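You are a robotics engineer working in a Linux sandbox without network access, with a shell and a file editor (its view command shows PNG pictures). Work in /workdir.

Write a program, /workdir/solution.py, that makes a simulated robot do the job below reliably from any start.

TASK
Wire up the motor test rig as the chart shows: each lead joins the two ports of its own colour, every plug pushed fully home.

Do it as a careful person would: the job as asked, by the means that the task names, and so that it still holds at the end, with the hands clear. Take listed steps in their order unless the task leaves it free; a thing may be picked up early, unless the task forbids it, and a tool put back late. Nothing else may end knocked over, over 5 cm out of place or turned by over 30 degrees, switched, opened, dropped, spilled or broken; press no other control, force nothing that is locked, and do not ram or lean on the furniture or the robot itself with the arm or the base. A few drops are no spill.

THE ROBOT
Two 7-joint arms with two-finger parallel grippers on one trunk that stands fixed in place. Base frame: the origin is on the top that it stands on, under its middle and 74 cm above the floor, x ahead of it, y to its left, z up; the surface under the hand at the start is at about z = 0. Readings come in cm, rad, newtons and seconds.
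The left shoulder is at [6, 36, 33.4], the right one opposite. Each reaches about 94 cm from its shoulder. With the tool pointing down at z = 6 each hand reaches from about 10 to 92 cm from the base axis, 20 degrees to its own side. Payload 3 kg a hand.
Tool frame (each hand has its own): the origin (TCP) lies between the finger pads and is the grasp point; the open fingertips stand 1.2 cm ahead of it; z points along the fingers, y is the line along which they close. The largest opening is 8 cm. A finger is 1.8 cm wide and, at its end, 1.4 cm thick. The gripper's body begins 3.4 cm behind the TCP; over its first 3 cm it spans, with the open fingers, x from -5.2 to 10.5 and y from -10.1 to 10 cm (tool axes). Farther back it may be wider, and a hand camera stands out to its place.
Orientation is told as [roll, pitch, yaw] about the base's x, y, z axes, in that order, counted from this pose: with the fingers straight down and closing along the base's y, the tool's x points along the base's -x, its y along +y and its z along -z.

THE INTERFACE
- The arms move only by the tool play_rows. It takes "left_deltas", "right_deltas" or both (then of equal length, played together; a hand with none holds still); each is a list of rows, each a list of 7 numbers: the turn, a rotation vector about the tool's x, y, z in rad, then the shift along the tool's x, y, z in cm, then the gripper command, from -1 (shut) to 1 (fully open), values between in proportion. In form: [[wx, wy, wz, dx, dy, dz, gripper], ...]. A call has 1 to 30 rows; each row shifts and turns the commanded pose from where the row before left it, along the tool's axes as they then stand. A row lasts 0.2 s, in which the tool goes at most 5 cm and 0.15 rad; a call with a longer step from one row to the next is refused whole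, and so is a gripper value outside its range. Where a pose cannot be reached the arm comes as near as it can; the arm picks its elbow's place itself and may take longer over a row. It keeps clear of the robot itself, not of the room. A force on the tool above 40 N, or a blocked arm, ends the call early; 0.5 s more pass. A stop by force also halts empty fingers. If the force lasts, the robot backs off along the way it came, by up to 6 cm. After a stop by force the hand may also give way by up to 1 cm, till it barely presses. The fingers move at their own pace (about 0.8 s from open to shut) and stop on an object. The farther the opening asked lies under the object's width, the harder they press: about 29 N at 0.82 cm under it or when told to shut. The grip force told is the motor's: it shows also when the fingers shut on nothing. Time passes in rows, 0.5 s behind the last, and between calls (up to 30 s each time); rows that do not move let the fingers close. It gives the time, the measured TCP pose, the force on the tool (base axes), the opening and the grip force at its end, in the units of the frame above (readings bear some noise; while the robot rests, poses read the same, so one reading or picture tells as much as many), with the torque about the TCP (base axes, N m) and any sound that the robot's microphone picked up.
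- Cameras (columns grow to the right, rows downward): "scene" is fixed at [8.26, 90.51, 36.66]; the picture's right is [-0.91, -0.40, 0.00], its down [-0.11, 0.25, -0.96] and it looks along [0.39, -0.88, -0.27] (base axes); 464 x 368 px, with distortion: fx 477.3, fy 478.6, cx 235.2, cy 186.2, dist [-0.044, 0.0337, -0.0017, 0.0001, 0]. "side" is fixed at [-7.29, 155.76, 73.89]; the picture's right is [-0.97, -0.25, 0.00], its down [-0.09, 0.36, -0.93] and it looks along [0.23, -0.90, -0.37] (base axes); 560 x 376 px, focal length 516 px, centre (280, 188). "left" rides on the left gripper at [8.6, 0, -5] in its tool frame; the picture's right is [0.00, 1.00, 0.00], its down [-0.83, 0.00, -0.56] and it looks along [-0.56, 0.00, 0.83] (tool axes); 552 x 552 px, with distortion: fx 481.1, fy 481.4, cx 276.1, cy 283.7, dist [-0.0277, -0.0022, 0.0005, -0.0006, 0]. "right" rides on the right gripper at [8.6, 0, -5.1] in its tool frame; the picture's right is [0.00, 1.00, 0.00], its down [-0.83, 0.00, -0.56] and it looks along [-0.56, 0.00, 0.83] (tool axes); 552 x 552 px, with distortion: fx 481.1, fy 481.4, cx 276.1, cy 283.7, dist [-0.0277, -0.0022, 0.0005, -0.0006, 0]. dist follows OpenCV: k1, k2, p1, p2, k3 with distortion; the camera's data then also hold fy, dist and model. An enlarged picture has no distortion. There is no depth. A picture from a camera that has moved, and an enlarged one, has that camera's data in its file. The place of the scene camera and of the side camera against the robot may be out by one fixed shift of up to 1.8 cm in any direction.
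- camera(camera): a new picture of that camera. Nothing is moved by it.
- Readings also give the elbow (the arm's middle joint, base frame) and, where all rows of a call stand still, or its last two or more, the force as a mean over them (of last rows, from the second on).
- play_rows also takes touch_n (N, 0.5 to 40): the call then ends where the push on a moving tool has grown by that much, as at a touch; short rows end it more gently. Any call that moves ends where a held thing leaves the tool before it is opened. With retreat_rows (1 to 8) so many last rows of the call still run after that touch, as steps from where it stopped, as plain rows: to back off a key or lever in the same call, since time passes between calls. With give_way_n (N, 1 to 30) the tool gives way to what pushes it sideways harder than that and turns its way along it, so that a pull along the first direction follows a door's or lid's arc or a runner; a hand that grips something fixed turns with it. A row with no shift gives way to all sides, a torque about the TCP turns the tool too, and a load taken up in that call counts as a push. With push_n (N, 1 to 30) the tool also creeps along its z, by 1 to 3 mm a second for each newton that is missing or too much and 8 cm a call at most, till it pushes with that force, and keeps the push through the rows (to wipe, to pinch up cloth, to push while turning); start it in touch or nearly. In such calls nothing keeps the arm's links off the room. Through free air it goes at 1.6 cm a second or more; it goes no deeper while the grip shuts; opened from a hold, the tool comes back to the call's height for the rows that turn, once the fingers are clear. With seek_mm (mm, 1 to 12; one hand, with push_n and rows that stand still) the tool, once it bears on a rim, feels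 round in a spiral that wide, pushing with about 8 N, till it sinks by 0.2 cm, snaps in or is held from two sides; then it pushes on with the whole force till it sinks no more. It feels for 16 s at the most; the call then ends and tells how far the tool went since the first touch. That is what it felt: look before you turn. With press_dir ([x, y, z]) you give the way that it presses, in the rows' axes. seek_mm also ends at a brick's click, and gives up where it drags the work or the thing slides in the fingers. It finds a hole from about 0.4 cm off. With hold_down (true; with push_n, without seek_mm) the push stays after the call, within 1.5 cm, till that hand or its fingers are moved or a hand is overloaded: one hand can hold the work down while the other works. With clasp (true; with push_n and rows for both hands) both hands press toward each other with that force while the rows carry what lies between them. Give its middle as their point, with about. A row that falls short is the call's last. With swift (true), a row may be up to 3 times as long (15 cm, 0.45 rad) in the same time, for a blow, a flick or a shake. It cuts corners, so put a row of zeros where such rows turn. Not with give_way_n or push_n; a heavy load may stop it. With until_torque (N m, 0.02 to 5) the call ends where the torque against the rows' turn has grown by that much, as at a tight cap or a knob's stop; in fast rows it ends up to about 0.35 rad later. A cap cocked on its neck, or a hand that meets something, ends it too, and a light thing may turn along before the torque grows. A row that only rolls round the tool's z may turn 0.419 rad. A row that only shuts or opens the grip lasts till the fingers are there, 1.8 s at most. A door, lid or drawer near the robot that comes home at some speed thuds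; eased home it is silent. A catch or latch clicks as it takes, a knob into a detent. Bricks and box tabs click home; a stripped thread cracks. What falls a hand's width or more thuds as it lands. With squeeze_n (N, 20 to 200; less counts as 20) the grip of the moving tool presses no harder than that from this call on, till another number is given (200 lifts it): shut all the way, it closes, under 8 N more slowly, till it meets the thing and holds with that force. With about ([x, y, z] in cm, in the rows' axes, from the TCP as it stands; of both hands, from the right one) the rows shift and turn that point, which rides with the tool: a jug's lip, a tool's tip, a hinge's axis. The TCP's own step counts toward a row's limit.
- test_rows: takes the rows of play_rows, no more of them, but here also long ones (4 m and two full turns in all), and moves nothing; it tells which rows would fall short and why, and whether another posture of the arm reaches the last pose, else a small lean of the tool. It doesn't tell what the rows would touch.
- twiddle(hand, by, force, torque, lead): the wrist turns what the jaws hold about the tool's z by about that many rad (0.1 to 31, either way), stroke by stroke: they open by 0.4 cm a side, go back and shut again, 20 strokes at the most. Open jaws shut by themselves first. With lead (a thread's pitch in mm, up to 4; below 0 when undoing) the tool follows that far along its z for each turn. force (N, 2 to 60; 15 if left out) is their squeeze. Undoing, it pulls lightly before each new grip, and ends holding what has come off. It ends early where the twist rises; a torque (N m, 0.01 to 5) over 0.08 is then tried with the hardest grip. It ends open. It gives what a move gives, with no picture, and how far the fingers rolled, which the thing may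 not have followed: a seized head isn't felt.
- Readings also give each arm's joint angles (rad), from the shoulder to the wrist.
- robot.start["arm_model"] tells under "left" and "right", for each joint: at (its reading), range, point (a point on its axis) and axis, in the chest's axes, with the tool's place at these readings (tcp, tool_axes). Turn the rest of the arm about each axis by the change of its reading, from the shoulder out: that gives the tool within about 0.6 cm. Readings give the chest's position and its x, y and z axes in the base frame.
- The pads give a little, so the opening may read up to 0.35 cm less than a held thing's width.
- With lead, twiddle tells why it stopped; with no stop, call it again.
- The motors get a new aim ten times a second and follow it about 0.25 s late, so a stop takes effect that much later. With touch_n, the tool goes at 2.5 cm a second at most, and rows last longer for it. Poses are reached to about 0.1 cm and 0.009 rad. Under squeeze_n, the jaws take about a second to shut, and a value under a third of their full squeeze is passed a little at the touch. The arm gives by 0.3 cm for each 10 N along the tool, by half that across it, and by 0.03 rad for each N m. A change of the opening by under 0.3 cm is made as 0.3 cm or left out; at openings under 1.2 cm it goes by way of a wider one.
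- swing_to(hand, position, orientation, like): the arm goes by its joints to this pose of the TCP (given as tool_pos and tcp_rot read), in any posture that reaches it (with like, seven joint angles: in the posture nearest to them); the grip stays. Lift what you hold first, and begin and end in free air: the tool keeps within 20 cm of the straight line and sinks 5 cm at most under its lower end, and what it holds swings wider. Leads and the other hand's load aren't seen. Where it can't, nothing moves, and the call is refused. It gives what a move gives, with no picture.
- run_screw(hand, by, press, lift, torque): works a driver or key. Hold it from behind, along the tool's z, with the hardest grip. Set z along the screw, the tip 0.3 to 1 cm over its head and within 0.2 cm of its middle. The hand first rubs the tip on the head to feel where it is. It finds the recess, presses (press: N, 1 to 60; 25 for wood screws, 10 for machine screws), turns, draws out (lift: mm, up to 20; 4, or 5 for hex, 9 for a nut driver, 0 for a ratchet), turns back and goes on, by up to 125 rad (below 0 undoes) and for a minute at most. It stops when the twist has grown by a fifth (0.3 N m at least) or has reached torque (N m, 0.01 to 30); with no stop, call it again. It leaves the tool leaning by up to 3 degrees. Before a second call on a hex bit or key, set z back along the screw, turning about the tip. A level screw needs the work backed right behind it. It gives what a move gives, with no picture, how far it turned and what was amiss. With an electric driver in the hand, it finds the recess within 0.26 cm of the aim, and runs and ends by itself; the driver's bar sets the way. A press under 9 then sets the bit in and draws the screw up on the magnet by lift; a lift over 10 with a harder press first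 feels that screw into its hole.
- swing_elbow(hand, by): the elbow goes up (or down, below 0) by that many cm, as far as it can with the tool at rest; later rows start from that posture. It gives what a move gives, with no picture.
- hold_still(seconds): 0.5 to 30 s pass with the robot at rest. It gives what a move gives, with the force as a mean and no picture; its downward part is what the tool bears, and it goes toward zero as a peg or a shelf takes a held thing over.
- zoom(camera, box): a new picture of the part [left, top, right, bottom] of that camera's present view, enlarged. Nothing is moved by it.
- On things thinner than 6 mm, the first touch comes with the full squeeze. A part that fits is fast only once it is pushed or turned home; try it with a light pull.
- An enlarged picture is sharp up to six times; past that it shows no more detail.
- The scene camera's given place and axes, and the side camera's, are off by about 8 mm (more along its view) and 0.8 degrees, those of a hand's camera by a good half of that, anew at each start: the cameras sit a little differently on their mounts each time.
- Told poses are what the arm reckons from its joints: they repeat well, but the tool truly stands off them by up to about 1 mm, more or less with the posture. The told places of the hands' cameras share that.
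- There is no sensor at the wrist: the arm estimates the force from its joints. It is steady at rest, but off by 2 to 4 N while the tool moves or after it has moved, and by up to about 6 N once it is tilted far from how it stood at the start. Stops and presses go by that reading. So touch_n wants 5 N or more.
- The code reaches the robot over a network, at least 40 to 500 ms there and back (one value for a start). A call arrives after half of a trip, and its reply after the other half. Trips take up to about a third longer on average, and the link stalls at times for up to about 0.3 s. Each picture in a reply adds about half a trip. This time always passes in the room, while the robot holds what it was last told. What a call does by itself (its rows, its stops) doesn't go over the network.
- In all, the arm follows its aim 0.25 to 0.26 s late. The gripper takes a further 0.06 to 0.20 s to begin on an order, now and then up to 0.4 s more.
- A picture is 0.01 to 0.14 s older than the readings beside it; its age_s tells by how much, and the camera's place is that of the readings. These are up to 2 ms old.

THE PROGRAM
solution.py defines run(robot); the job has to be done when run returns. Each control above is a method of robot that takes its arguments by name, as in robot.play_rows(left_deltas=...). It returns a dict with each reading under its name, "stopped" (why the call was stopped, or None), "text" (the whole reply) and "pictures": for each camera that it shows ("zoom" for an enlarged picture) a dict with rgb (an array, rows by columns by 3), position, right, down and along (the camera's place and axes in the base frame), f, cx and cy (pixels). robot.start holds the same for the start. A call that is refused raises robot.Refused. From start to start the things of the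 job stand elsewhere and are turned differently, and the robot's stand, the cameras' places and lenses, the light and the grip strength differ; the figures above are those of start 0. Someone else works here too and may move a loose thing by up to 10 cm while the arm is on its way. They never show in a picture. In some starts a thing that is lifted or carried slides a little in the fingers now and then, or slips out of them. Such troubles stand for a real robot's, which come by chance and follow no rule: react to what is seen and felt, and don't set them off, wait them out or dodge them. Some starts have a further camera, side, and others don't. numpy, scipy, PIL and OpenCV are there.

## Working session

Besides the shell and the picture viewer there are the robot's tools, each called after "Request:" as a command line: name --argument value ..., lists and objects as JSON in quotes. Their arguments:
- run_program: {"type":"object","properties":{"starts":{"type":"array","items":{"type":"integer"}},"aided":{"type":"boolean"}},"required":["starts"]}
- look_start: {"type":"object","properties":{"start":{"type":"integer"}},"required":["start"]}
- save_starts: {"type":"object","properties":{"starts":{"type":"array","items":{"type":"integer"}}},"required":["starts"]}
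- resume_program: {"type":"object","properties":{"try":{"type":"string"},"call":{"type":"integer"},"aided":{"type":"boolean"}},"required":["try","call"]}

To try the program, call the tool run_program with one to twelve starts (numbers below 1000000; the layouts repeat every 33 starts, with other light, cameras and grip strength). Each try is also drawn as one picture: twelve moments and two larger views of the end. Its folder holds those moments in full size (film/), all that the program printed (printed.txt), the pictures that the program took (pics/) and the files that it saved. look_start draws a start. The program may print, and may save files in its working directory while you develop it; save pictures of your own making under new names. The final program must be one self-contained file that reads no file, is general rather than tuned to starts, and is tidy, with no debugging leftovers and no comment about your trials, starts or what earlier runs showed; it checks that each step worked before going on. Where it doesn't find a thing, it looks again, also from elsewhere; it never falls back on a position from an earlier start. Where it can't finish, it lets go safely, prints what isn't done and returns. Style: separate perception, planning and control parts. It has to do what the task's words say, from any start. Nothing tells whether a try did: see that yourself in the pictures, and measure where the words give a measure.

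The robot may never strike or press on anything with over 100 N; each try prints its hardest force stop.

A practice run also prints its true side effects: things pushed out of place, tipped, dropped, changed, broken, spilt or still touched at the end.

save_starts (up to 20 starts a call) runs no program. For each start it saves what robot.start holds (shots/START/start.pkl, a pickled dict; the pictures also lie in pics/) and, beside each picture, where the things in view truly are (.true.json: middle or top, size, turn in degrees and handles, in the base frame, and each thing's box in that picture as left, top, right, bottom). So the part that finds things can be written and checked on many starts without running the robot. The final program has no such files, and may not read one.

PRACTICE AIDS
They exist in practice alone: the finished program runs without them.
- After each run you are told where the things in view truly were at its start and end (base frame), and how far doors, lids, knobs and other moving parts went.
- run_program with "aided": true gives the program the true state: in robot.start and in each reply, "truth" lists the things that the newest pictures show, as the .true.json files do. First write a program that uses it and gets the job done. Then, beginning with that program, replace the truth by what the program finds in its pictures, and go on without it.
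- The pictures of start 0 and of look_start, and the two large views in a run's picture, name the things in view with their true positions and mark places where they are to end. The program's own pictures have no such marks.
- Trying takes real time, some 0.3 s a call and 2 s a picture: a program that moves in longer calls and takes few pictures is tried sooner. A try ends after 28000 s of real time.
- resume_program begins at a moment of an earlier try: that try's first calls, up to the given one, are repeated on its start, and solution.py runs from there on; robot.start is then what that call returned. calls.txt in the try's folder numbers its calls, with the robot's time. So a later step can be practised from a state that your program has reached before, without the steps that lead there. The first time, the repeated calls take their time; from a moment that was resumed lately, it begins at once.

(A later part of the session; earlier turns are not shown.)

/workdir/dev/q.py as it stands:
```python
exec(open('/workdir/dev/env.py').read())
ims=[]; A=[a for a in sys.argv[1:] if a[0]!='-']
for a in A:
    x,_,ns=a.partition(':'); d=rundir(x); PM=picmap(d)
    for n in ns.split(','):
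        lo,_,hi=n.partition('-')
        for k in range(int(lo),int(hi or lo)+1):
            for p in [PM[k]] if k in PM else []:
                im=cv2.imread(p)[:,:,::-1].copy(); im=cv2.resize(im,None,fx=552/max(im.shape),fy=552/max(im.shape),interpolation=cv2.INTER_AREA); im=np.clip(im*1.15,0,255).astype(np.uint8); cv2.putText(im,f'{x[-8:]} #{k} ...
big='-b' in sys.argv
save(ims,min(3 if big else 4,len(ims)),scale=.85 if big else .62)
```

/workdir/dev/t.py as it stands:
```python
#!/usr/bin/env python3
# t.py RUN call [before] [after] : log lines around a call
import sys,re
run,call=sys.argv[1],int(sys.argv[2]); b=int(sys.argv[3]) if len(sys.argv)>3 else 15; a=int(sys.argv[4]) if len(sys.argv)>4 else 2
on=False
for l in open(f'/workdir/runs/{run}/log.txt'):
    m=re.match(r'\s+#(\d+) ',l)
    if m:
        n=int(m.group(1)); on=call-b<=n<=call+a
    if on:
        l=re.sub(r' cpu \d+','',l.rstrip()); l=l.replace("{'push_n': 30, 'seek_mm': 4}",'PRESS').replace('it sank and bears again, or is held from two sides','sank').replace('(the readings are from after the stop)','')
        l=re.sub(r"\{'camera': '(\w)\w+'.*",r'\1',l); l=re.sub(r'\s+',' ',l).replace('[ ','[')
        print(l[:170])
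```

```bash
cd /workdir && cat dev/x_dev.py; cat src/e_arm.py
```

```text
import pickle,time,traceback,functools
np.set_printoptions(precision=2,suppress=True,linewidth=200)
class Dev:
    F=None; n=0; robot=None; fits=[]; job=None; truth=None; depth=0; quiet=False; states=[]
def note(*a): print(*a,file=Dev.F); Dev.F.flush()
class Spy:
    def __init__(s,r): s.r=r; s.start=r.start; s.Refused=r.Refused
    def __getattr__(s,name):
        def f(**k):
            Dev.n+=1
            try: r=getattr(s.r,name)(**k)
            except s.Refused as e: note(f'   #{Dev.n} {name} REFUSED',str(e)[:300]); raise
            if 'truth' in r and r['truth']: Dev.truth=r['truth']
            if 'stopped' in r and 'left_tool_pos' in r:
                h=k.get('hand') or ('left' if 'left_deltas' in k else 'right')
                extra=[l for l in r['text'].splitlines() if l.startswith('heard') or 'short' in l or 'slid' in l]
                o={a:b for a,b in k.items() if a not in('hand','left_deltas','right_deltas','position','orientation','like','press_dir','about')}
                if not Dev.quiet or r['stopped']: note(f'   #{Dev.n} t{r["t"]:.0f} {name[:4]} {h[0]}',np.array(r[h+'_tool_pos']),np.round(np.array(r[h+'_tcp_rot'])/DEG).astype(int),'w',r[h+'_grip_width'],'F',np.array(r[h+'_ft_force']).round(0),o or '',(r['stopped'] or '').split('; the commanded')[0].split('hand): ')[-1],' '.join(extra)[:300])
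            else: note(f'   #{Dev.n} {name}',k)
            return r
        return f
def brief(a):
    if isinstance(a,PlugShape): return a.colour
    if isinstance(a,Errand): return f'{a.shape.colour}>{a.port}'
    if isinstance(a,Load): return f'curl{a.curl}'
    if isinstance(a,(str,int,np.integer)): return str(a)
    return '.'
def trace(cls,name):
    f=getattr(cls,name)
    @functools.wraps(f)
    def g(self,*a,**k):
        note(f'> {name}',*map(brief,a),'cpu',round(time.process_time()))
        return f(self,*a,**k)
    setattr(cls,name,g)
def pack(v):
    ok,b=cv2.imencode('.jpg',v.image.astype(np.uint8)[:,:,::-1],[cv2.IMWRITE_JPEG_QUALITY,97,cv2.IMWRITE_JPEG_SAMPLING_FACTOR,cv2.IMWRITE_JPEG_SAMPLING_FACTOR_444])
    return dict(jpg=b,pose=v.pose,focal=v.focal,centre=v.centre,dist=v.dist,**v.dev)
_vi=View.__init__
def _vinit(s,picture,mount=np.eye(4),balls=((),()),palette=None,*a,**k):
    _vi(s,picture,mount,balls,palette,*a,**k); s.dev=dict(span=(a or (42,))[0],balls=balls,palette=palette and dict(vars(palette)),n=Dev.n,truth=Dev.truth,tools=Dev.job and {h:(Dev.job.hands.pose(h),Dev.job.hands.width(h)) for h in HANDS})
View.__init__=_vinit
def logged(kind,views,shape,guess,pose,fit,**more):
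    d=inverse(guess)@pose; c=apply(pose,(0,0,-shape.end/2))
    T=[t for t in (Dev.truth or []) if t['name']==shape.colour+' plug']
    t=min(T,key=lambda t:length(c-t['centre'])) if T else None
    held=kind in('hold','blade'); t=None if kind not in('rest','near') else t
    note('   fit',len(Dev.fits),kind,shape.colour,*(('tip',pose[:3,3],'tilt',np.round(pose[:2,2]/DEG),'abs',round((np.arctan2(pose[1,0],pose[0,0])/DEG+90)%180-90)) if held else (c,'slope',round(np.arcsin(pose[2,2])/DEG))),'moved',shape.centre(d)+shape.middle*UP,d[:2,2],'roll',round(np.arctan2(d[1,0],d[0,0])/DEG),'fit',np.round(fit,2),*(('| err',c-t['centre'],t['tilt']) if t and length(c-t['centre'])<4 else ()))
    Dev.fits.append(dict(kind=kind,views=[pack(v) for v in views],colour=shape.colour,guess=guess,pose=pose,fits=fit,n=Dev.n,**more))
def caller(): return traceback.extract_stack()[-3].name
_fit,_track,_rest,_blade=fit_plug,track_plug,locate_resting_plug,track_blade
def fit_plug(views,doubts,shape,guess,spread,*a):
    r=_fit(views,doubts,shape,guess,spread,*a)
    if caller()=='pick_up': logged('near',views,shape,guess,*r)
    return r
def track_plug(view,doubt,shape,hold,spread):
    r=_track(view,doubt,shape,hold,spread); logged('over' if caller()=='hand_over' else 'hold',[view],shape,hold,*r); return r
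def locate_resting_plug(views,shape,guess,room):
    r=_rest(views,shape,guess,room); logged('rest',views,shape,guess,*r); return r
def track_blade(V,shape,hold):
    r=_blade(V,shape,hold); logged('blade',V,shape,hold,*r); return r
_tap=Job.tap
def _ltap(s,hand,plug):
    Dev.quiet=True
    try: r=_tap(s,hand,plug)
    finally: Dev.quiet=False
    m=min((shifted(seated_pose(s.room.rig,p,PlugShape('white')),.92*UP) for p in (8,9)),key=lambda m:length((m-r)[:3,3])); d=inverse(m)@r; e=inverse(m)@plug
    note(f'   #{Dev.n} tap want',e[:2,3],'got',d[:3,3],'tw',round((np.arctan2(d[1,0],d[0,0])/DEG+90)%180-90),'F',np.round(s.hands.reading[hand+'_ft_force']),'snap'*s.hands.heard('snap')); return r
Job.tap=_ltap
_ld=Job.lay_down
def _lld(s,hand,errand,ways):
    w=_ld(s,hand,errand,ways); c=w.pose[:3,:3]@s.loads[hand].curl; note('   curl',round(np.arctan2(c[1],c[0])/DEG)%360); return w
Job.lay_down=_lld
_up=Planner.useful_picks
def _lup(s,errand,plug,curl):
    r=_up(s,errand,plug,curl)
    if not r:
        note('   no useful pick; picks:',len(s.picks(errand.shape,plug)),'state',len(Dev.states))
        Dev.states.append(dict(colour=errand.shape.colour,port=errand.port,anchor_port=errand.anchor_port,plug=plug,curl=curl,room=pickle.dumps(vars(s.room)),seen=s.floor.seen.astype(np.float16),shares={k:v.astype(np.float16) for k,v in s.floor.shares.items()},mishaps=s.mishaps))
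    return r
Planner.useful_picks=_lup
for _n in [n for n in vars(Job) if n not in('__init__','go','go_to_any','rest','look_at','wired','errand','grasp','hover','take_up','let_go','tap','look_from_side','go_over_port','disc_offset','attempt','loose_plugs','look_for','loosen','withdraw','undone','push_home','draw_out','ROUNDS','ATTEMPTS') and not n.startswith('__') and callable(getattr(Job,n)) and not isinstance(vars(Job)[n],staticmethod)]: trace(Job,_n)
def snap(tag,point=None):
    J=Dev.job; R=J.hands.robot
    try:
        h=min(HANDS,key=lambda h:J.hands.pose(h)[2,3]); p=J.hands.pose(h)[:3,3]
        note('   SNAP',tag); R.camera(camera=h); R.camera(camera=other(h))
        v=View(R.start['pictures']['scene']); u=np.clip(v.project(p*(1,1,.6)),(70,70),(394,298)); R.zoom(camera='scene',box=[int(x) for x in np.r_[u-70,u+70]])
    except Exception as e: note('snap failed',e)
_rec=Job.recover
def _lrec(s):
    if any(np.abs(s.hands.joints(h)-s.planner.rests[h]).max()>.1 for h in HANDS): snap('recover')
    return _rec(s)
Job.recover=_lrec
_sd=Job.set_down
def _lsd(s,hand):
    had=hand in s.loads; c=had and s.loads[hand].shape.colour; r=_sd(s,hand)
    if had: note('   set down at',s.spots[c])
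    return r
Job.set_down=_lsd
_do=Job.disc_offset
def _ldo(s,hand,place):
    r=_do(s,hand,place); note('   disc',r); return r
Job.disc_offset=_ldo
def dev_run(robot,body):
    Dev.F=open('log.txt','w')
    try:
        Dev.job=Job(Spy(robot)); body(Dev.job)
    except Exception as e:
        traceback.print_exc(file=Dev.F); print('EXC',str(e)[:100])
    if Dev.job: pickle.dump((Dev.job.rigs,[pack(v) for v in getattr(Dev.job,'port_views',[])],dict(Dev.job.room.seated)),open('ports.pkl','wb'))
    pickle.dump(Dev.snaps,open('snaps.pkl','wb')); pickle.dump(Dev.zooms,open('zooms.pkl','wb'))
    pickle.dump(Dev.states,open('states.pkl','wb'))
    pickle.dump(Dev.fits,open('fits.pkl','wb')); Dev.F.close()

_ti=PortWatch.take_in
def _lti(s,view,rig):
    _ti(s,view,rig); c=apply(rig,PORT_PLACES[s.port]); T=[round(t['centre'][2]-c[2]-1.05,1) for t in Dev.truth or () if 'plug' in t['name'] and length((t['centre']-c)[:2])<.6]
    Dev.zooms.append((s.port,dict(pack(view),rig=rig,who=caller(),rise=s.rises[-1],fit=s.fits[-1],weight=s.weights[-1],open=s.open,true=T)))
    if not s.open: note('   port',s.port,np.round([s.rises[-1],s.fits[-1],s.weights[-1]],2),T)
PortWatch.take_in=_lti
_print=print; Dev.msgs=[]
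def print(*a,**k):
    if 'file' in k: return _print(*a,**k)
    m=' '.join(map(str,a)); note('TROUBLE',m); Dev.msgs.append(f'#{Dev.n} '+m.replace(' lead:',':').replace('the ','').replace('no plug can be taken where it lies','NG').split('; commanded')[0][:60])
_ic=Hands.is_caught
def _lic(s,hand):
    r=_ic(s,hand); note('   caught',r); return r
Hands.is_caught=_lic

Dev.snaps={}; Dev.zooms=[]
_cn=Job.connect
def _lcn(s,errand):
    Dev.snaps[Dev.n]=pickle.dumps(dict(rigs=s.rigs,ports=s.ports,spots=s.spots,room=vars(s.room),mounts=s.eyes.mounts,palettes={h:vars(p) for h,p in s.eyes.palettes.items()},mishaps=s.planner.mishaps,laid=s.planner.laid)); return _cn(s,errand)
Job.connect=_lcn
def restore(job,blob):
    S=pickle.loads(blob); job.rigs,job.ports,job.spots=S['rigs'],S['ports'],S['spots']; vars(job.room).update(S['room']); job.eyes.mounts=S['mounts']; job.planner.mishaps=S['mishaps']; job.planner.laid=S['laid']
    for h,d in S['palettes'].items(): P=job.eyes.palettes[h]=Palette.__new__(Palette); vars(P).update(d)
    for h in HANDS: job.hands.opening[h]=min(8,job.hands.width(h))


# =============================================================================
# Planning: the arms, the room, and ways through it
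# =============================================================================

def finger_balls(opening):
    """The fingers as balls (x, y, z, radius) in the tool frame."""
    y = opening / 2
    return np.array([ball for s in (-1, 1) for ball in (
        *[(x, s * (y + d), 0.85, 0.36) for x in (-0.56, 0.56) for d in (0.35, 1.05)],
        (0, s * (y + 0.8), -0.3, 0.95), (0, s * (y + 1.3), -2.2, 1.3))])


FINGER_BALLS = len(finger_balls(0))
PALM_BALLS = np.array([*[(x, y, -4.2, 0.8) for x in (-1.25, 1.25) for y in np.linspace(-9.4, 9.4, 11)],
                       *[(0, y, -7.2, 3.1) for y in np.linspace(-7.2, 7.2, 7)],
                       *[(x, y, -9.0, 1.0) for x in (-1.6, 1.6) for y in (-9.3, 9.3)],
                       *[(-4.4, y, z, 0.85) for y in (-1.2, 1.2) for z in (-6.3, -8.5)],
                       (9.0, 0, -5.7, 1.8), (7.0, 0, -7.6, 0.8), (5.5, 0, -9.0, 0.8),
                       (0, 6.5, -13.5, 2.8), (0, 0, -13.0, 4.8), (0, 0, -18.0, 5.0), (0, 0, -23.5, 5.5)])


def hand_balls(opening):
    return np.vstack([finger_balls(opening), PALM_BALLS])


def ball_gap(centres, radii, other_centres, other_radii, fingers=True):
    """The least gap between the balls of two hands or arms, with or without that between their fingers."""
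    squares = ((centres ** 2).sum(-1)[:, :, None] + (other_centres ** 2).sum(-1)[:, None]
               - 2 * centres @ other_centres.swapaxes(1, 2))
    gaps = np.sqrt(np.maximum(squares, 0)) - radii[:, None] - other_radii
    if not fingers:
        gaps[:, :FINGER_BALLS, :FINGER_BALLS] = np.inf
    return gaps.min((1, 2))


class Arm:
    """Kinematics of one arm, for many postures at once."""

    def __init__(self, start, hand):
        model = start["arm_model"][hand]
        chest = make_pose(start["chest position"], np.array(start["chest axes"]).T)
        self.side = 1 if hand == "left" else -1
        self.at = np.array(model["at"])
        self.points = apply(chest, model["point"])
        self.axes = unit(np.array(model["axis"]) @ chest[:3, :3].T)
        self.tool = chest @ make_pose(model["tcp"], Rotation.from_matrix(np.array(model["tool_axes"]).T).as_matrix())
        self.low, self.high = np.array(model["range"]).T
        self.skew = np.array([np.cross(np.eye(3), axis) for axis in self.axes])

    def frames(self, joints):
        """The tool's poses, and a point on each joint's axis with that axis."""
        change = (joints - self.at)[..., None, None]
        turns = np.eye(3) + np.sin(change) * self.skew + (1 - np.cos(change)) * (self.skew @ self.skew)
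        axes, shift = np.tile(np.eye(3), (len(joints), 1, 1)), np.zeros((len(joints), 3))
        points, lines = [], []
        for i in range(7):
            points.append(axes @ self.points[i] + shift)
            lines.append(axes @ self.axes[i])
            axes = axes @ turns[:, i]
            shift = points[-1] - axes @ self.points[i]
        poses = np.tile(np.eye(4), (len(joints), 1, 1))
        poses[:, :3, :3], poses[:, :3, 3] = axes @ self.tool[:3, :3], axes @ self.tool[:3, 3] + shift
        return poses, np.stack(points, 1), np.stack(lines, 1)

    def poses(self, joints):
        return self.frames(joints)[0]

    def margins(self, joints):
        return np.minimum(joints - self.low, self.high - joints)

    def step(self, joints, goals, ease=0.0, damping=1e-4, turning=1.0):
        """One least-squares step toward the goals; ease moves the elbow toward a restful posture."""
        poses, points, lines = self.frames(joints)
        jacobian = np.concatenate([np.cross(lines, poses[:, None, :3, 3] - points) / 100, turning * lines], 2)
        spin = Rotation.from_matrix(goals[..., :3, :3] @ poses[:, :3, :3].transpose(0, 2, 1)).as_rotvec()
        error = np.concatenate([(goals[..., :3, 3] - poses[:, :3, 3]) / 100, turning * spin], 1)
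        wish = np.maximum(0.55 - (joints - self.low), 0) - np.maximum(0.55 - (self.high - joints), 0)
        wish[:, 2] -= 0.12 * joints[:, 2]
        elbow = points[:, 3]
        outward = self.side * np.cross(lines[:, :3], elbow[:, None] - points[:, :3])[..., 1]
        wish[:, :3] += 0.003 * outward * (np.clip(self.side * elbow[:, 1:2], 20, 36) - self.side * elbow[:, 1:2])
        wish *= ease
        need = error - (wish[:, None] @ jacobian)[:, 0]
        gram = jacobian.transpose(0, 2, 1) @ jacobian + damping * np.eye(6)
        move = wish + (jacobian @ np.linalg.solve(gram, need[..., None]))[..., 0]
        return joints + move / np.maximum(1, np.abs(move).max(1, keepdims=True) / 0.6), length(error)

    def follow(self, joints, goals):
        """The postures that the arm takes by itself on a short way to the goals."""
        for _ in range(4):
            joints, error = self.step(joints, goals)
        return joints, error < 3e-3

    def strain(self, joints):
        """How awkward postures are; infinite where they will not do."""
        margins = self.margins(joints)
        elbow = self.frames(joints)[1][:, 3]
        cost = (np.maximum(1 - margins / 0.5, 0) ** 2).sum(1) + 0.2 * joints[:, 2] ** 2
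        fit = (margins > [0.2, 0.2, 0.2, 0.07, 0.25, 0.27, 0.27]).all(1)
        return np.where(fit & (elbow[:, 2] > 42) & (np.abs(elbow[:, 1] * self.side - 26) < 13), cost, np.inf)

    def postures(self, goals, near=None, pull=0.15):
        """The best posture for each goal, and its cost: its strain, and pull for each rad away from near."""
        seeds = np.array([[0.5, 0.2, 0, 2.3, a, 0.8, b] for a in (-1.6, 0, 1.6) for b in (-2.8, -0.8, 1.2)])
        joints, targets = np.tile(seeds, (len(goals), 1)), np.repeat(goals, len(seeds), 0)
        for i in range(26):
            joints, error = self.step(joints, targets, ease=0.7 * (i < 22), damping=2e-3 if i < 18 else 1e-4)
            joints = np.clip(joints, self.low, self.high)
        cost = np.where(error < 2e-3, self.strain(joints), np.inf).reshape(len(goals), -1)
        joints = joints.reshape(len(goals), -1, 7)
        if near is not None:
            cost = cost + pull * length(joints - near[..., None, :])
        return joints[np.arange(len(goals)), cost.argmin(1)], cost.min(1)

    def balls(self, joints, opening):
        """Centres and radii of balls that fill the arm, the hand first."""
        poses, points, lines = self.frames(joints)
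        hand = hand_balls(opening)
        shoulder, upper, elbow, wrist = (points[:, i] for i in (0, 2, 3, 4))
        along, across = -self.side * lines[:, 4], lines[:, 5]
        links = [(wrist, 5.5), (wrist + 8 * across, 5.5), (wrist - 9 * along + 8 * across, 4.0),
                 (wrist - 17 * along + 6 * across, 4.5), (wrist - 25 * along + across, 6.0),
                 (wrist - 33 * along, 6.5), (elbow - 5 * lines[:, 3], 6.5), (elbow + 5 * lines[:, 3], 6.5),
                 (0.25 * shoulder + 0.75 * upper, 7.0)]
        centres = np.concatenate([apply(poses, hand[:, :3]), np.stack([c for c, _ in links], 1)], 1)
        return centres, np.r_[hand[:, 3], [r for _, r in links]]
```

```bash
cd /workdir && python3 dev/t.py 077_start71 629 22 6 | cut -c1-170; echo ------; python3 dev/t.py 077_start75 294 14 3 | cut -c1-170; echo -----; python3 dev/t.py 077_start75 738 8 4| cut -c1-170; echo ----; python3 dev/t.py 077_start77 1167 22 3 | cut -c1-170
```

```text
 #607 t932 swin l [32.64 -2.33 16.03] [4 -3 -30] w 3.54 F [0. -1. 2.]
 #608 t934 swin l [18.26 -8.29 6.31] [0 -2 -13] w 3.54 F [1. -0. 2.]
 #609 zoom l
 fit 44 near white [20.04 -8.53 0.65] slope -3 moved [0. 0.17 -0.15] [-0.01 -0.03] roll 0 fit [0.61]
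 #610 t935 play l [18.54 -8.26 2.72] [0 -2 -12] w 1.95 F [-0. -1. 2.]
 #611 t937 play l [18.63 -8.16 1.28] [0 -3 -12] w 1.95 F [-0. 2. 5.] {'touch_n': 12}
 #612 t938 play l [18.63 -8.15 1.28] [0 -3 -12] w 1.08 F [1. 2. 2.]
 #613 t940 play l [20.37 -5.77 9.51] [0 -3 -12] w 1.08 F [0. 1. 2.]
> hand_over left white>8
 #614 t943 swin l [20.29 -3.48 10.17] [-15 8 -31] w 1.08 F [2. -1. 0.]
 #615 t946 swin l [19.15 -3.56 11.36] [-35 -8 -44] w 1.08 F [2. -2. 1.]
 #616 t947 swin l [19.35 -4.57 12.72] [-39 -28 -45] w 1.08 F [2. 1. 3.]
 #617 t948 play r [37. -36.97 44.05] [0 0 90] w 3.99 F [1. -0. 4.]
 #618 t951 swin r [28.82 -12.58 21.03] [48 30 22] w 3.99 F [2. 3. 1.]
 #619 t952 swin r [23.93 -9.78 15.82] [36 55 -4] w 3.99 F [1. 4. 1.]
 #620 zoom r
 fit 45 over white [-1.39 -0. 0.77] slope 3 moved [-0.05 -0.05 0.03] [-0.03 -0.03] roll 0 fit 0.54
 #621 t954 play r [21.57 -7.58 14.07] [33 54 -4] w 3.99 F [-1. 4. 1.]
 #622 t956 play r [20.79 -6.64 13.41] [32 54 -5] w 3.99 F [1. 5. 3.] {'touch_n': 12}
 #623 t957 play r [20.8 -6.62 13.42] [32 54 -5] w 1.08 F [2. 6. 3.]
 #624 t958 play l [19.31 -4.6 12.7 ] [-39 -28 -45] w 2.97 F [2. 1. 3.]
 #625 t959 play l [20.28 -0.98 16.13] [-39 -28 -45] w 2.97 F [2. -0. 2.]
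 #626 t969 play l [20.29 -1.07 16.12] [-39 -28 -45] w 2.97 F [2. -1. 2.] {'touch_n': 12}
 #627 t980 play l [20.3 -1.05 16.22] [-39 -28 -45] w 2.97 F [1. -1. 2.] {'touch_n': 12}
 #628 t990 play l [20.32 -1.06 16.14] [-39 -28 -45] w 2.97 F [1. 0. 3.] {'touch_n': 12}
 #629 t1000 play l [20.18 -1.14 16.15] [-39 -28 -45] w 2.97 F [2. -0. 2.] {'touch_n': 12}
TROUBLE white lead: the left arm found no way back
 SNAP recover
 #630 camera r
 #631 camera l
 #632 zoom s
> recover
> set_down left
 #633 t1002 play l [20.67 0.45 17.7 ] [-39 -28 -45] w 2.97 F [2. 0. 3.]
 #634 t1002 play l [20.66 0.45 17.7 ] [-39 -28 -45] w 1.68 F [2. 0. 3.]
 #635 t1004 play l [21.23 2.53 19.73] [-39 -28 -45] w 1.68 F [2. -1. 2.]
------
 #280 t391 play r [40.55 0.28 5.01] [1 -1 0] w 1.06 F [-1. -1. 24.] {'push_n': 24, 'give_way_n': 2}
 #281 t395 play r [40.82 0.32 5.02] [1 -1 0] w 1.08 F [3. -0. 24.] {'push_n': 25}
 #282 t398 play r [40.82 0.31 5.02] [2 -1 -1] w 1.08 F [3. -0. 25.] {'push_n': 25}
> grip_anew right .
 #283 t399 play r [40.78 0.28 5.04] [1 -2 0] w 1.06 F [8. 6. 6.]
 #284 t400 play r [40.78 0.29 5.04] [1 -2 0] w 1.06 F [5. -4. 10.]
 #285 t402 play r [40.66 0.2 5.04] [2 -2 0] w 1.06 F [7. 11. 6.]
 #286 t403 play r [40.66 0.21 5.04] [1 -2 0] w 1.06 F [6. 4. 8.]
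 caught True
 #287 t405 play r [40.66 0.21 5.04] [1 -2 0] w 1.75 F [-1. 1. -0.]
 #288 t406 play r [40.59 0.25 5.07] [0 0 0] w 1.73 F [7. 0. 7.]
 #289 t406 play r [40.47 0.34 5.06] [0 0 0] w 1.06 F [5. 2. 6.]
> twist_home right
 #290 t409 play r [40.47 0.32 5.03] [1 0 0] w 1.06 F [-0. 0. 25.] {'push_n': 24, 'give_way_n': 2}
 #291 t412 play r [40.63 0.3 5. ] [1 0 0] w 1.06 F [0. 1. 25.] {'push_n': 25}
 #292 t416 play r [40.61 0.3 5. ] [1 0 0] w 1.06 F [2. 2. 22.] {'push_n': 25}
 #293 t417 play r [40.61 0.3 5. ] [1 0 0] w 1.06 F [7. 4. 6.]
 #294 t418 play r [40.17 0.25 8.28] [-1 0 1] w 1.06 F [-0. 1. -0.]
TROUBLE blue lead: the right hand did not get there (out of reach)
 SNAP recover
 #295 camera r
 #296 camera l
 #297 zoom s
> recover
> set_down left
> set_down right
-----
 #730 t1080 swin l [30.32 3.53 17.79] [-30 -12 -65] w 1.06 F [-2. -1. 1.]
 #731 t1081 play r [37. -36.99 44. ] [0 0 90] w 4.0 F [-2. 1. 0.]
 #732 t1084 swin r [33.76 -2.43 20.22] [21 -61 102] w 4.0 F [-0. -2. -1.]
 #733 zoom r
 fit 44 over orange [-1.12 -0. 0.86] slope 14 moved [0.01 -0. -0.01] [0.07 -0.02] roll 0 fit 0.66
 #734 t1085 play r [31.85 0.13 18.35] [23 -64 99] w 4.0 F [-0. 0. -1.]
 #735 t1087 play r [31.24 1.12 17.81] [23 -64 99] w 3.98 F [0. -2. 1.] {'touch_n': 12}
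 #736 t1088 play r [31.18 1.13 17.82] [23 -64 99] w 1.06 F [1. -1. -0.]
 #737 t1089 play l [30.31 3.53 17.79] [-30 -12 -65] w 2.94 F [-1. 2. 1.]
 #738 t1090 play l [30.92 4.22 19.36] [-30 -12 -65] w 2.97 F [-1. -0. 1.] the force on the tool passed its limit at 40 N 
TROUBLE orange lead: the left hand did not get there (stopped in row 2 (right hand): the force on the tool passed its limit at 40 N ; the commanded pose is now the measur
 SNAP recover
 #739 camera r
 #740 camera l
 #741 zoom s
> recover
> set_down left
 #742 t1092 play l [31.77 5.06 21.21] [-30 -12 -65] w 2.97 F [-1. -1. 1.]
----
 #1145 zoom l
 port 7 [-0.02 0.63 0.11] [np.float64(0.0)]
 #1146 zoom l
 port 11 [0.03 0.66 0.07] [np.float64(-0.0)]
 #1147 zoom l
 port 6 [-0.04 0.58 0.1 ] [np.float64(0.0)]
 #1148 t1718 swin l [39.14 24.79 36.34] [-1 1 -71] w 7.99 F [-2. -0. 0.]
 #1149 t1720 swin l [36.99 36.96 44.03] [0 0 -90] w 7.99 F [-0. -1. 0.]
TROUBLE red lead: a plug is out of its port again
> connect red>10
> pick_up red>10
> choose_pick red>10
 #1150 t1722 swin l [35.62 20.29 31.95] [-16 15 -36] w 7.99 F [-1. 0. 1.]
 #1151 t1724 swin l [29.58 12.41 25.02] [0 34 0] w 7.99 F [-0. 0. 1.]
 #1152 camera l
 #1153 zoom l
 #1154 zoom l
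 #1155 t1728 swin l [34.08 13.66 21.58] [-21 10 -69] w 7.99 F [-1. 0. 0.]
 #1156 t1730 swin l [38.34 14.59 18.86] [-8 -8 -140] w 7.99 F [-2. -1. 2.]
 #1157 t1732 swin l [41.85 14.83 17.12] [0 0 143] w 7.99 F [-1. 0. 0.]
 #1158 zoom l
 fit 94 rest red [37.14 18.59 0.98] slope -25 moved [0.54 -0.1 -0.17] [-0.42 0.05] roll 0 fit 0.8 | err [0.24 -0.11 -0.12] 66
 no useful pick; picks: 0 state 1
 #1159 t1736 swin l [38.25 16.4 17.82] [-3 -2 -150] w 7.99 F [0. -1. -0.]
 #1160 t1738 swin l [35.18 18.24 18.23] [-5 6 -89] w 7.99 F [-1. 1. 1.]
 #1161 t1740 swin l [33.42 19.63 18.37] [0 10 -50] w 7.99 F [-1. -1. 0.]
 #1162 zoom l
 fit 95 rest red [34.99 17.11 1.78] slope 14 moved [0.67 0.03 0.13] [0.24 -0.03] roll 0 fit 0.35 | err [-1.91 -1.59 0.68] 66
> rearrange red>10 .
> pinch_up red>10 . .
 #1163 t1744 swin l [37.05 36.99 44.04] [0 0 -90] w 7.99 F [-1. -2. -0.]
 #1164 t1745 play r [37.05 -36.93 44.02] [0 0 90] w 3.53 F [0. -1. -1.]
 #1165 t1748 swin r [48.82 6.87 15.17] [5 12 -142] w 3.53 F [0. 1. -0.]
 #1166 t1750 swin r [37.14 18.19 5.12] [0 15 -111] w 3.53 F [0. -1. -1.]
 #1167 t1751 play r [37.21 18.29 4.52] [0 15 -111] w 3.24 F [-1. -3. 2.] the force on the tool passed its limit at 40 N 
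TROUBLE red lead: the right hand did not get there (stopped in row 2 (right hand): the force on the tool passed its limit at 40 N ; the commanded pose is now the measured
 SNAP recover
 #1168 camera r
 #1169 camera l
 #1170 zoom s
> recover
> set_down left
> set_down right
```

```bash
cd /workdir && python3 dev/q.py 077_start75:733,739-741 077_start71:630-632 | head; python3 dev/t.py 077_start75 738 0 40| cut -c1-150 | head -50
```

```text
 #738 t1090 play l [30.92 4.22 19.36] [-30 -12 -65] w 2.97 F [-1. -0. 1.] the force on the tool passed its limit at 40 N 
TROUBLE orange lead: the left hand did not get there (stopped in row 2 (right hand): the force on the tool passed its limit at 40 N ; the commanded po
 SNAP recover
 #739 camera r
 #740 camera l
 #741 zoom s
> recover
> set_down left
 #742 t1092 play l [31.77 5.06 21.21] [-30 -12 -65] w 2.97 F [-1. -1. 1.]
 #743 t1093 play l [31.77 5.06 21.19] [-30 -12 -65] w 5.45 F [-1. -1. 1.]
 #744 t1096 play l [35.2 8.41 28.79] [-30 -12 -65] w 5.45 F [-1. -1. 1.]
 #745 t1097 play l [35.2 8.4 28.78] [-30 -12 -65] w 5.96 F [-1. -1. 1.]
 #746 t1098 swin l [37.02 37.01 44.03] [0 -1 -90] w 5.96 F [-1. -2. 1.]
> set_down right
 #747 t1099 play r [31.74 0.12 17.86] [23 -64 99] w 1.06 F [-1. 1. 0.]
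 #748 t1102 swin r [24.67 1.16 12.01] [-1 -11 -174] w 1.06 F [-1. 1. -0.]
 #749 t1103 swin r [22.81 1.4 10.19] [0 0 -150] w 1.03 F [-1. 1. 2.]
 #750 t1104 play r [21.93 1.96 6.38] [0 0 -150] w 1.03 F [-0. 0. -0.]
 #751 t1106 play r [21.04 2.37 4.28] [0 0 -150] w 1.03 F [-2. 1. -0.] {'touch_n': 8}
 #752 t1107 play r [21.04 2.37 4.28] [0 0 -150] w 1.75 F [-2. 1. -0.]
 #753 t1108 play r [21.03 2.36 6.41] [0 0 -150] w 1.75 F [-2. -1. -1.]
 #754 t1109 play r [21.04 2.36 6.39] [0 0 -150] w 5.54 F [-2. -1. -1.]
 #755 t1112 play r [18.44 0.84 15.45] [0 0 -150] w 5.54 F [-1. 1. -0.]
 #756 t1113 play r [18.44 0.85 15.45] [0 -1 -150] w 6.05 F [-1. 1. -0.]
 set down at [21.59 2.13 6.05]
 #757 t1116 swin r [36.95 -37. 44.06] [0 0 90] w 6.05 F [-1. 1. 0.]
> check_ports
> watch_ports .
 #758 t1117 play l [37.03 36.99 44. ] [0 0 -90] w 7.96 F [-1. -2. 2.]
 #759 t1120 swin l [37. 16.94 30.81] [0 1 -59] w 7.96 F [-2. -1. 2.]
 #760 t1121 swin l [29.28 7.64 22.78] [0 2 -40] w 7.96 F [-2. -2. 2.]
 #761 zoom l
 port 0 [-0.03 0.63 0.15] [np.float64(0.0)]
 #762 zoom l
 #763 zoom l
 port 1 [0. 0.72 0.2 ] [np.float64(0.0)]
 #764 zoom l
 port 4 [0. 0.73 0.19] [np.float64(0.0)]
 #765 zoom l
 port 2 [0.02 0.78 0.23] [np.float64(0.0)]
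 #766 zoom l
 #767 zoom l
 #768 zoom l
 #769 zoom l
 #770 zoom l
 #771 zoom l
 #772 zoom l
 #773 t1126 swin l [39.1 24.76 36.33] [0 1 -72] w 7.96 F [-0. -1. 0.]
 #774 t1128 swin l [36.97 36.95 44.04] [0 0 -90] w 7.96 F [-1. -1. 1.]
> connect white>9
```

View /workdir/dev/a.png

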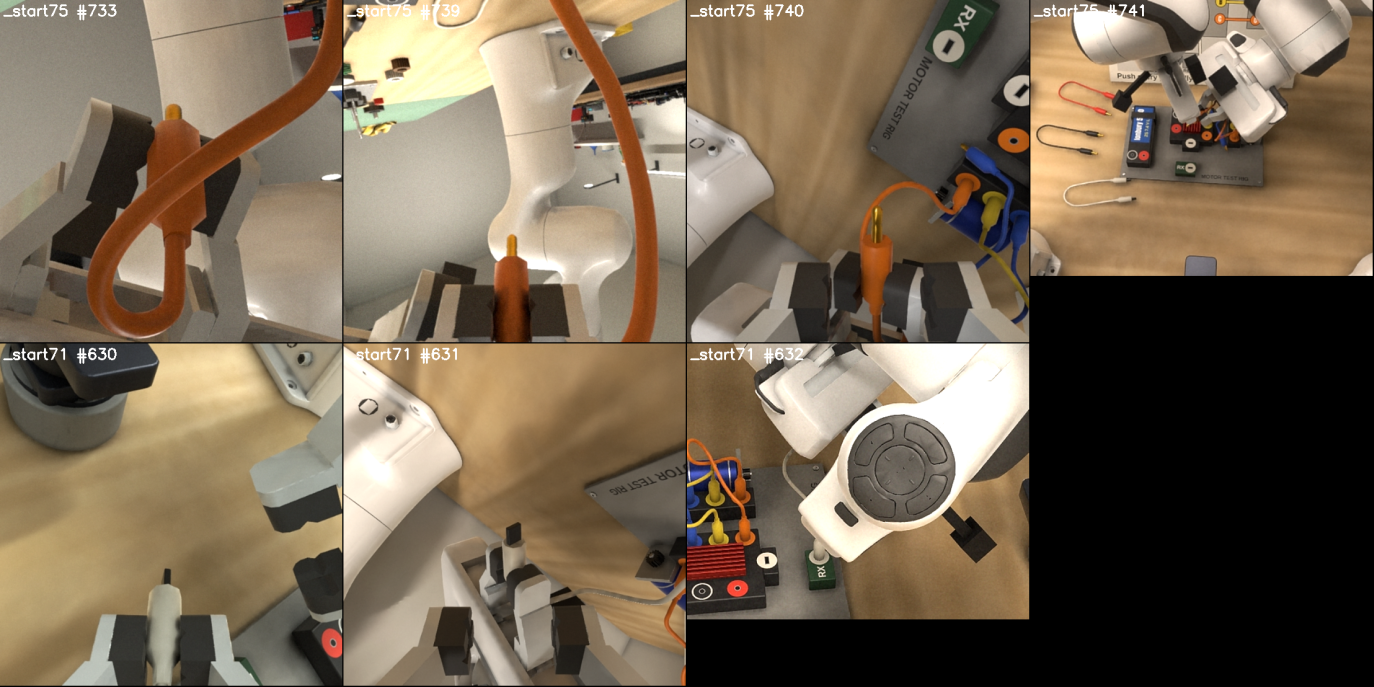

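```bash
cd /workdir && cat dev/fs.py; python3 dev/fs.py '07[67]*' | cut -c1-200 | head -70
```

```text
# fs.py GLOB : force stops with their step
import re,glob,sys
for d in sorted(glob.glob('/workdir/runs/'+sys.argv[1])):
    step='';prev=''
    for l in open(d+'/log.txt'):
        if l.startswith('>'): step=re.sub(r' cpu.*','',l[2:].strip())
        elif l.lstrip().startswith('#') and 'limit at' in l:
            print(d[-2:],step[:28],re.sub(r'\s+',' ',re.sub(r'the force on the tool passed its limit at|\(the readings.*| t\d+','',l.strip()))[:110])
61 set_down right #1373 play r [39.47 7.56 4.36] [ -1 -1 136] w 1.64 F [ 1. 5. -4.] 44 N 
61 twist_home left #1712 play l [36.25 6.92 5.14] [ 0 -1 -123] w 1.04 F [-2. 3. 5.] {'push_n': 25} 40 N 
61 grip_anew left . #1733 play l [36.3 6.89 5.11] [ 0 0 -135] w 1.04 F [-3. 3. 1.] 40 N 
61 twist_home left #1755 play l [36.26 6.88 5.08] [ 0 0 -153] w 1.04 F [-0. 1. 2.] {'push_n': 25} 41 N 
63 twist_home right #132 play r [40.5 0.36 5.08] [ 0 -5 1] w 1.05 F [ 1. -0. -2.] {'push_n': 24, 'give_way_n': 2} 40 N 
64 set_down left #1121 play l [ 37.49 -10.11 5.8 ] [ 0 0 -90] w 0.24 F [-2. 1. -0.] 40 N 
64 choose_pick orange>5 #2334 swin l [24.84 -6.8 6.45] [ 10 21 -85] w 3.81 F [17. 12. -0.] 46 N 
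67 set_down left #1072 swin l [37.83 -9.3 9.8 ] [ 8 17 170] w 1.06 F [0. 0. 0.] 43 N 
67 hand_over right blue>0 #1431 play r [ 36.77 -26.06 26. ] [ 33 -24 87] w 3.01 F [ 2. -0. 2.] 175 N 
69 leave_plug right blue>3 #1980 play r [40.93 0.54 11.4 ] [-3 3 47] w 5.55 F [-4. -4. -4.] 43 N 
70 set_down left #201 play l [33.94 -9.9 5.82] [ 0 0 -120] w 0.42 F [-0. -1. 0.] 55 N 
71 twist_home right #290 play r [ 34.82 -10.71 5.77] [ 0 -4 -123] w 1.02 F [-0. 2. 3.] {'push_n': 25} 40 N 
71 twist_home right #291 play r [ 34.82 -10.69 5.76] [ 0 -4 -118] w 1.02 F [-2. -2. 3.] {'push_n': 25} 40 N 
71 twist_home right #302 play r [ 34.91 -10.75 5.79] [ 0 -4 -134] w 1.02 F [-0. -0. 4.] {'push_n': 24, 'give_way_n': 2} 40 N 
71 twist_home right #303 play r [ 34.89 -10.71 5.77] [ 0 -4 -127] w 1.02 F [-2. -0. 4.] {'push_n': 25} 40 N 
71 twist_home right #304 play r [ 34.86 -10.68 5.76] [ 1 -5 -122] w 1.02 F [-2. 2. 3.] {'push_n': 25} 40 N 
71 twist_home right #316 play r [ 34.77 -10.63 5.76] [ 1 -7 -125] w 1.02 F [-1. 1. 3.] {'push_n': 25} 40 N 
71 twist_home right #317 play r [ 34.77 -10.63 5.71] [ 1 -7 -116] w 1.02 F [-4. 1. 3.] {'push_n': 25} 40 N 
71 twist_home right #326 play r [ 34.84 -10.63 5.88] [ 1 -1 -127] w 1.08 F [ 0. -0. 5.] {'push_n': 25} 40 N 
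71 leave_plug right orange>2 #330 play r [ 34.88 -10.65 5.66] [ 1 -1 -127] w 1.74 F [-2. 2. 2.] 40 N 
75 hand_over left orange>5 #738 play l [30.92 4.22 19.36] [-30 -12 -65] w 2.97 F [-1. -0. 1.] 40 N 
75 measure_hold left . #1416 play l [40.37 -0.12 7.24] [0 6 0] w 1.03 F [-1. -1. 4.] {'push_n': 10, 'seek_mm': 4} 40 N 
76 twist_home right #1036 play r [39.86 6.9 5.07] [ 0 -3 150] w 1.06 F [ 0. 0. -1.] {'push_n': 24, 'give_way_n': 2} 40 N 
77 choose_pick yellow>4 #216 play l [ 28.63 -12.78 1.69] [ 8 0 -4] w 1.01 F [-0. -1. 0.] 40 N 
77 choose_pick white>9 #447 play l [15.9 10.66 1.43] [ 0 12 -117] w 2.04 F [-2. -0. 0.] {'touch_n': 12} 40 N 
77 pinch_up red>10 . . #1167 play r [37.21 18.29 4.52] [ 0 15 -111] w 3.24 F [-1. -3. 2.] 40 N 
78 twist_home right #299 play r [34.72 -5.81 5.81] [ 0 -1 -135] w 1.01 F [-3. -0. -1.] {'push_n': 24, 'give_way_n': 2} 40 N 
78 twist_home right #300 play r [34.73 -5.79 5.79] [ 1 -1 -123] w 1.01 F [-1. 0. 1.] {'push_n': 25} 40 N 
78 twist_home right #301 play r [34.73 -5.77 5.78] [ 1 -1 -117] w 1.01 F [0. 2. 0.] {'push_n': 25} 40 N 
78 twist_home right #308 play r [34.67 -5.84 5.8 ] [ 0 -1 -135] w 1.01 F [-1. 3. -0.] {'push_n': 24, 'give_way_n': 2} 40 N 
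78 twist_home right #309 play r [34.68 -5.83 5.8 ] [ 1 -1 -130] w 1.01 F [ 0. 2. -0.] {'push_n': 25} 40 N 
78 twist_home right #310 play r [34.7 -5.82 5.78] [ 1 -2 -119] w 1.01 F [-1. 1. 1.] {'push_n': 25} 40 N 
79 pinch_up red>7 . . #720 play r [20.1 5.01 1.25] [ 0 0 -6] w 3.18 F [-1. -0. -1.] {'touch_n': 12} 40 N 
```

```bash
cd /workdir && python3 dev/t.py 077_start71 334 52 0 | cut -c1-150; echo; python3 dev/t.py 077_start78 320 28 0 | cut -c1-150
```

```text
 #282 t449 swin r [15.28 -3.41 23.73] [-18 -11 -132] w 1.05 F [-1. 2. 3.]
 #283 t454 play r [34.88 -10.78 10.61] [0 -4 -135] w 1.05 F [-1. 1. 2.]
 curl 129
> push_pin_home right orange>2 . False
 #284 t455 play r [34.91 -10.67 9.67] [0 -4 -135] w 1.05 F [0. 1. 3.]
> measure_hold right .
 #285 zoom r
 fit 24 hold orange tip [0.28 -0. 4.56] tilt [4. 0.] abs 0 moved [0.01 -0.03 0.07] [0.01 0.01] roll 0 fit 0.87
 #286 zoom r
 disc [-0.1 0.05 0. ]
 #287 t457 play r [34.89 -10.6 7.56] [0 -4 -135] w 1.05 F [-1. 2. 2.]
 #288 t466 play r [34.99 -10.81 6.26] [0 -4 -134] w 1.02 F [-2. 4. 4.] {'push_n': 10, 'seek_mm': 4} sank
> twist_home right
 #289 t468 play r [34.95 -10.7 5.78] [0 -4 -135] w 1.02 F [-4. 0. 25.] {'push_n': 24, 'give_way_n': 2}
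 #290 t469 play r [34.82 -10.71 5.77] [0 -4 -123] w 1.02 F [-0. 2. 3.] {'push_n': 25} the force on the tool passed its limit at 40 N 
 #291 t470 play r [34.82 -10.69 5.76] [0 -4 -118] w 1.02 F [-2. -2. 3.] {'push_n': 25} the force on the tool passed its limit at 40 N 
> grip_anew right .
 #292 t472 play r [34.82 -10.71 5.77] [0 -4 -118] w 1.02 F [-1. 2. 1.]
 #293 t473 play r [34.92 -10.77 5.8 ] [0 -4 -118] w 1.02 F [-4. 4. 1.]
 #294 t474 play r [34.79 -10.67 5.83] [1 -4 -118] w 1.02 F [5. -2. 2.]
 #295 t475 play r [34.81 -10.68 5.83] [0 -4 -118] w 1.02 F [0. 1. 2.]
 caught False
 #296 t476 play r [34.81 -10.69 5.84] [0 -4 -118] w 1.02 F [0. 2. 0.]
 #297 t478 play r [34.94 -10.67 9.73] [0 -4 -135] w 1.02 F [0. 1. 2.]
> measure_hold right . .
 #298 zoom r
 fit 25 hold orange tip [0.3 -0.01 4.38] tilt [5. 1.] abs 0 moved [0.01 -0.04 -0.18] [0.01 0.01] roll 0 fit 0.91
 #299 zoom r
 disc [-0.09 0.07 0. ]
 #300 t484 play r [34.94 -10.58 7.35] [0 -5 -135] w 1.02 F [-2. 0. 1.]
 #301 t493 play r [34.86 -10.81 5.99] [0 -4 -134] w 1.02 F [-3. 1. 5.] {'push_n': 10, 'seek_mm': 4} sank
> twist_home right
 #302 t494 play r [34.91 -10.75 5.79] [0 -4 -134] w 1.02 F [-0. -0. 4.] {'push_n': 24, 'give_way_n': 2} the force on the tool passed its limit at 40 N
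 #303 t495 play r [34.89 -10.71 5.77] [0 -4 -127] w 1.02 F [-2. -0. 4.] {'push_n': 25} the force on the tool passed its limit at 40 N 
 #304 t496 play r [34.86 -10.68 5.76] [1 -5 -122] w 1.02 F [-2. 2. 3.] {'push_n': 25} the force on the tool passed its limit at 40 N 
> grip_anew right .
 #305 t497 play r [34.85 -10.69 5.77] [1 -5 -123] w 1.02 F [-1. 2. 2.]
 #306 t498 play r [34.91 -10.75 5.76] [0 -5 -122] w 1.02 F [-6. 4. 3.]
 #307 t500 play r [34.77 -10.68 5.82] [1 -5 -123] w 1.02 F [4. -3. 3.]
 #308 t501 play r [34.79 -10.69 5.82] [1 -5 -123] w 1.02 F [-1. 0. 3.]
 caught False
 #309 t502 play r [34.79 -10.69 5.82] [0 -5 -123] w 1.02 F [-1. 2. 1.]
 #310 t504 play r [35.02 -10.67 9.63] [0 -5 -135] w 1.02 F [-0. 1. 2.]
> measure_hold right . .
 #311 zoom r
 fit 26 hold orange tip [0.37 -0.04 4.26] tilt [6. 0.] abs 0 moved [0.03 -0.06 -0.11] [0.02 0.01] roll 0 fit 0.91
 #312 zoom r
 disc [-0.1 0.06 0. ]
 #313 t506 play r [34.84 -10.59 7.26] [0 -6 -135] w 1.02 F [-1. 1. 2.]
 #314 t524 play r [34.87 -10.63 5.78] [0 -7 -134] w 1.02 F [-3. 1. 7.] {'push_n': 10, 'seek_mm': 4}
> twist_home right
 #315 t526 play r [34.87 -10.62 5.77] [1 -7 -134] w 1.02 F [-2. -0. 24.] {'push_n': 24, 'give_way_n': 2}
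 #316 t527 play r [34.77 -10.63 5.76] [1 -7 -125] w 1.02 F [-1. 1. 3.] {'push_n': 25} the force on the tool passed its limit at 40 N 
 #317 t528 play r [34.77 -10.63 5.71] [1 -7 -116] w 1.02 F [-4. 1. 3.] {'push_n': 25} the force on the tool passed its limit at 40 N 
> grip_anew right .
 #318 t529 play r [34.76 -10.63 5.74] [2 -7 -116] w 1.02 F [1. 2. 2.]
 #319 t530 play r [34.83 -10.66 5.8 ] [1 -7 -116] w 1.02 F [-8. 4. 4.]
 #320 t531 play r [34.72 -10.61 5.81] [2 -7 -117] w 1.02 F [4. -2. 2.]
 #321 t532 play r [34.75 -10.62 5.81] [1 -7 -116] w 1.02 F [-3. 1. 2.]
 caught True
 #322 t533 play r [34.74 -10.62 5.81] [1 -7 -116] w 1.74 F [-4. 1. 2.]
 #323 t534 play r [34.9 -10.65 5.85] [0 0 -135] w 1.74 F [-0. 1. 4.]
 #324 t535 play r [34.92 -10.67 5.85] [0 0 -135] w 1.08 F [0. 1. 7.]
> twist_home right
 #325 t537 play r [34.93 -10.64 5.83] [0 -1 -135] w 1.08 F [-2. 4. 24.] {'push_n': 24, 'give_way_n': 2}
 #326 t538 play r [34.84 -10.63 5.88] [1 -1 -127] w 1.08 F [0. -0. 5.] {'push_n': 25} the force on the tool passed its limit at 40 N 
 #327 t542 play r [34.99 -10.48 4.85] [1 -1 -128] w 1.05 F [-3. 3. 25.] {'push_n': 25} heard: snap
> leave_plug right orange>2
 #328 t543 play r [34.97 -10.49 4.86] [1 0 -127] w 1.05 F [3. 5. 7.]
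 #329 t544 play r [34.86 -10.31 4.91] [1 0 -127] w 1.65 F [-4. 6. 4.]
 #330 t546 play r [34.88 -10.65 5.66] [1 -1 -127] w 1.74 F [-2. 2. 2.] the force on the tool passed its limit at 40 N 
 #331 zoom r
 port 2 [-0.01 0.74 0.24] [np.float64(0.0)]
 #332 t547 play r [34.84 -10.63 8.61] [1 -1 -127] w 1.74 F [-1. 1. 0.]
 #333 t548 play r [34.84 -10.62 8.6 ] [1 -1 -127] w 5.55 F [-1. 1. 0.]
 #334 t551 play r [36.69 -8.13 16.66] [1 -1 -127] w 5.55 F [0. -2. 5.]

 #292 t483 play r [35.08 -5.34 6.15] [1 -5 -135] w 0.97 F [1. 2. 6.]
 #293 t484 play r [35.11 -5.39 6.14] [1 -5 -135] w 0.97 F [-4. 7. 6.]
 #294 t486 play r [34.99 -5.33 6.12] [1 -5 -135] w 0.97 F [5. -4. 3.]
 #295 t487 play r [35. -5.35 6.12] [1 -5 -135] w 0.97 F [2. 2. 2.]
 caught True
 #296 t488 play r [34.99 -5.36 6.11] [1 -5 -135] w 1.67 F [-1. 2. -3.]
 #297 t489 play r [34.75 -5.8 5.92] [0 0 -135] w 1.67 F [-0. 1. -2.]
 #298 t490 play r [34.76 -5.8 5.91] [0 0 -135] w 1.01 F [0. 0. -2.]
> twist_home right
 #299 t491 play r [34.72 -5.81 5.81] [0 -1 -135] w 1.01 F [-3. -0. -1.] {'push_n': 24, 'give_way_n': 2} the force on the tool passed its limit at 40 N
 #300 t493 play r [34.73 -5.79 5.79] [1 -1 -123] w 1.01 F [-1. 0. 1.] {'push_n': 25} the force on the tool passed its limit at 40 N 
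 #301 t494 play r [34.73 -5.77 5.78] [1 -1 -117] w 1.01 F [0. 2. 0.] {'push_n': 25} the force on the tool passed its limit at 40 N 
 #302 t495 play r [34.73 -5.77 5.78] [1 -1 -117] w 1.01 F [-0. 1. 0.]
 #303 t496 play r [34.89 -5.73 9.57] [0 0 -134] w 1.01 F [-2. 0. -1.]
> measure_hold right . .
 #304 zoom r
 fit 25 hold orange tip [0.17 0.02 4.4 ] tilt [2. -0.] abs 0 moved [0.06 0.03 -0.01] [0.04 -0. ] roll 0 fit 0.88
 #305 zoom r
 disc [-0.03 0.07 0. ]
 #306 t502 play r [34.79 -5.6 7.47] [0 -2 -135] w 1.01 F [-1. -1. -1.]
 #307 t511 play r [34.58 -5.92 6.1 ] [0 -1 -135] w 1.01 F [0. 4. -1.] {'push_n': 10, 'seek_mm': 4} sank
> twist_home right
 #308 t512 play r [34.67 -5.84 5.8 ] [0 -1 -135] w 1.01 F [-1. 3. -0.] {'push_n': 24, 'give_way_n': 2} the force on the tool passed its limit at 40 N 
 #309 t514 play r [34.68 -5.83 5.8 ] [1 -1 -130] w 1.01 F [0. 2. -0.] {'push_n': 25} the force on the tool passed its limit at 40 N 
 #310 t515 play r [34.7 -5.82 5.78] [1 -2 -119] w 1.01 F [-1. 1. 1.] {'push_n': 25} the force on the tool passed its limit at 40 N 
> grip_anew right .
 #311 t516 play r [34.7 -5.82 5.78] [1 -2 -119] w 1.01 F [-1. 1. 0.]
 #312 t517 play r [34.72 -5.83 5.79] [1 -2 -119] w 1.01 F [-6. 4. 1.]
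 #313 t518 play r [34.67 -5.8 5.78] [1 -2 -120] w 1.01 F [5. -4. -2.]
 #314 t519 play r [34.7 -5.82 5.79] [1 -2 -119] w 1.01 F [-1. 0. -1.]
 caught True
 #315 t520 play r [34.69 -5.82 5.78] [1 -2 -119] w 1.71 F [-2. 1. -1.]
 #316 t521 play r [34.91 -5.74 6. ] [0 0 -135] w 1.71 F [-1. 1. 0.]
 #317 t522 play r [34.9 -5.73 5.99] [0 0 -135] w 1.03 F [-1. 2. 0.]
> twist_home right
 #318 t525 play r [34.87 -5.67 5.8 ] [1 0 -134] w 1.03 F [-1. 1. 24.] {'push_n': 24, 'give_way_n': 2} heard: snap
> leave_plug right orange>2
 #319 t526 play r [34.86 -5.66 5.8 ] [1 0 -135] w 1.03 F [1. 4. 10.]
 #320 t527 play r [34.86 -5.67 5.8 ] [1 0 -135] w 1.73 F [-2. 2. 0.]
```

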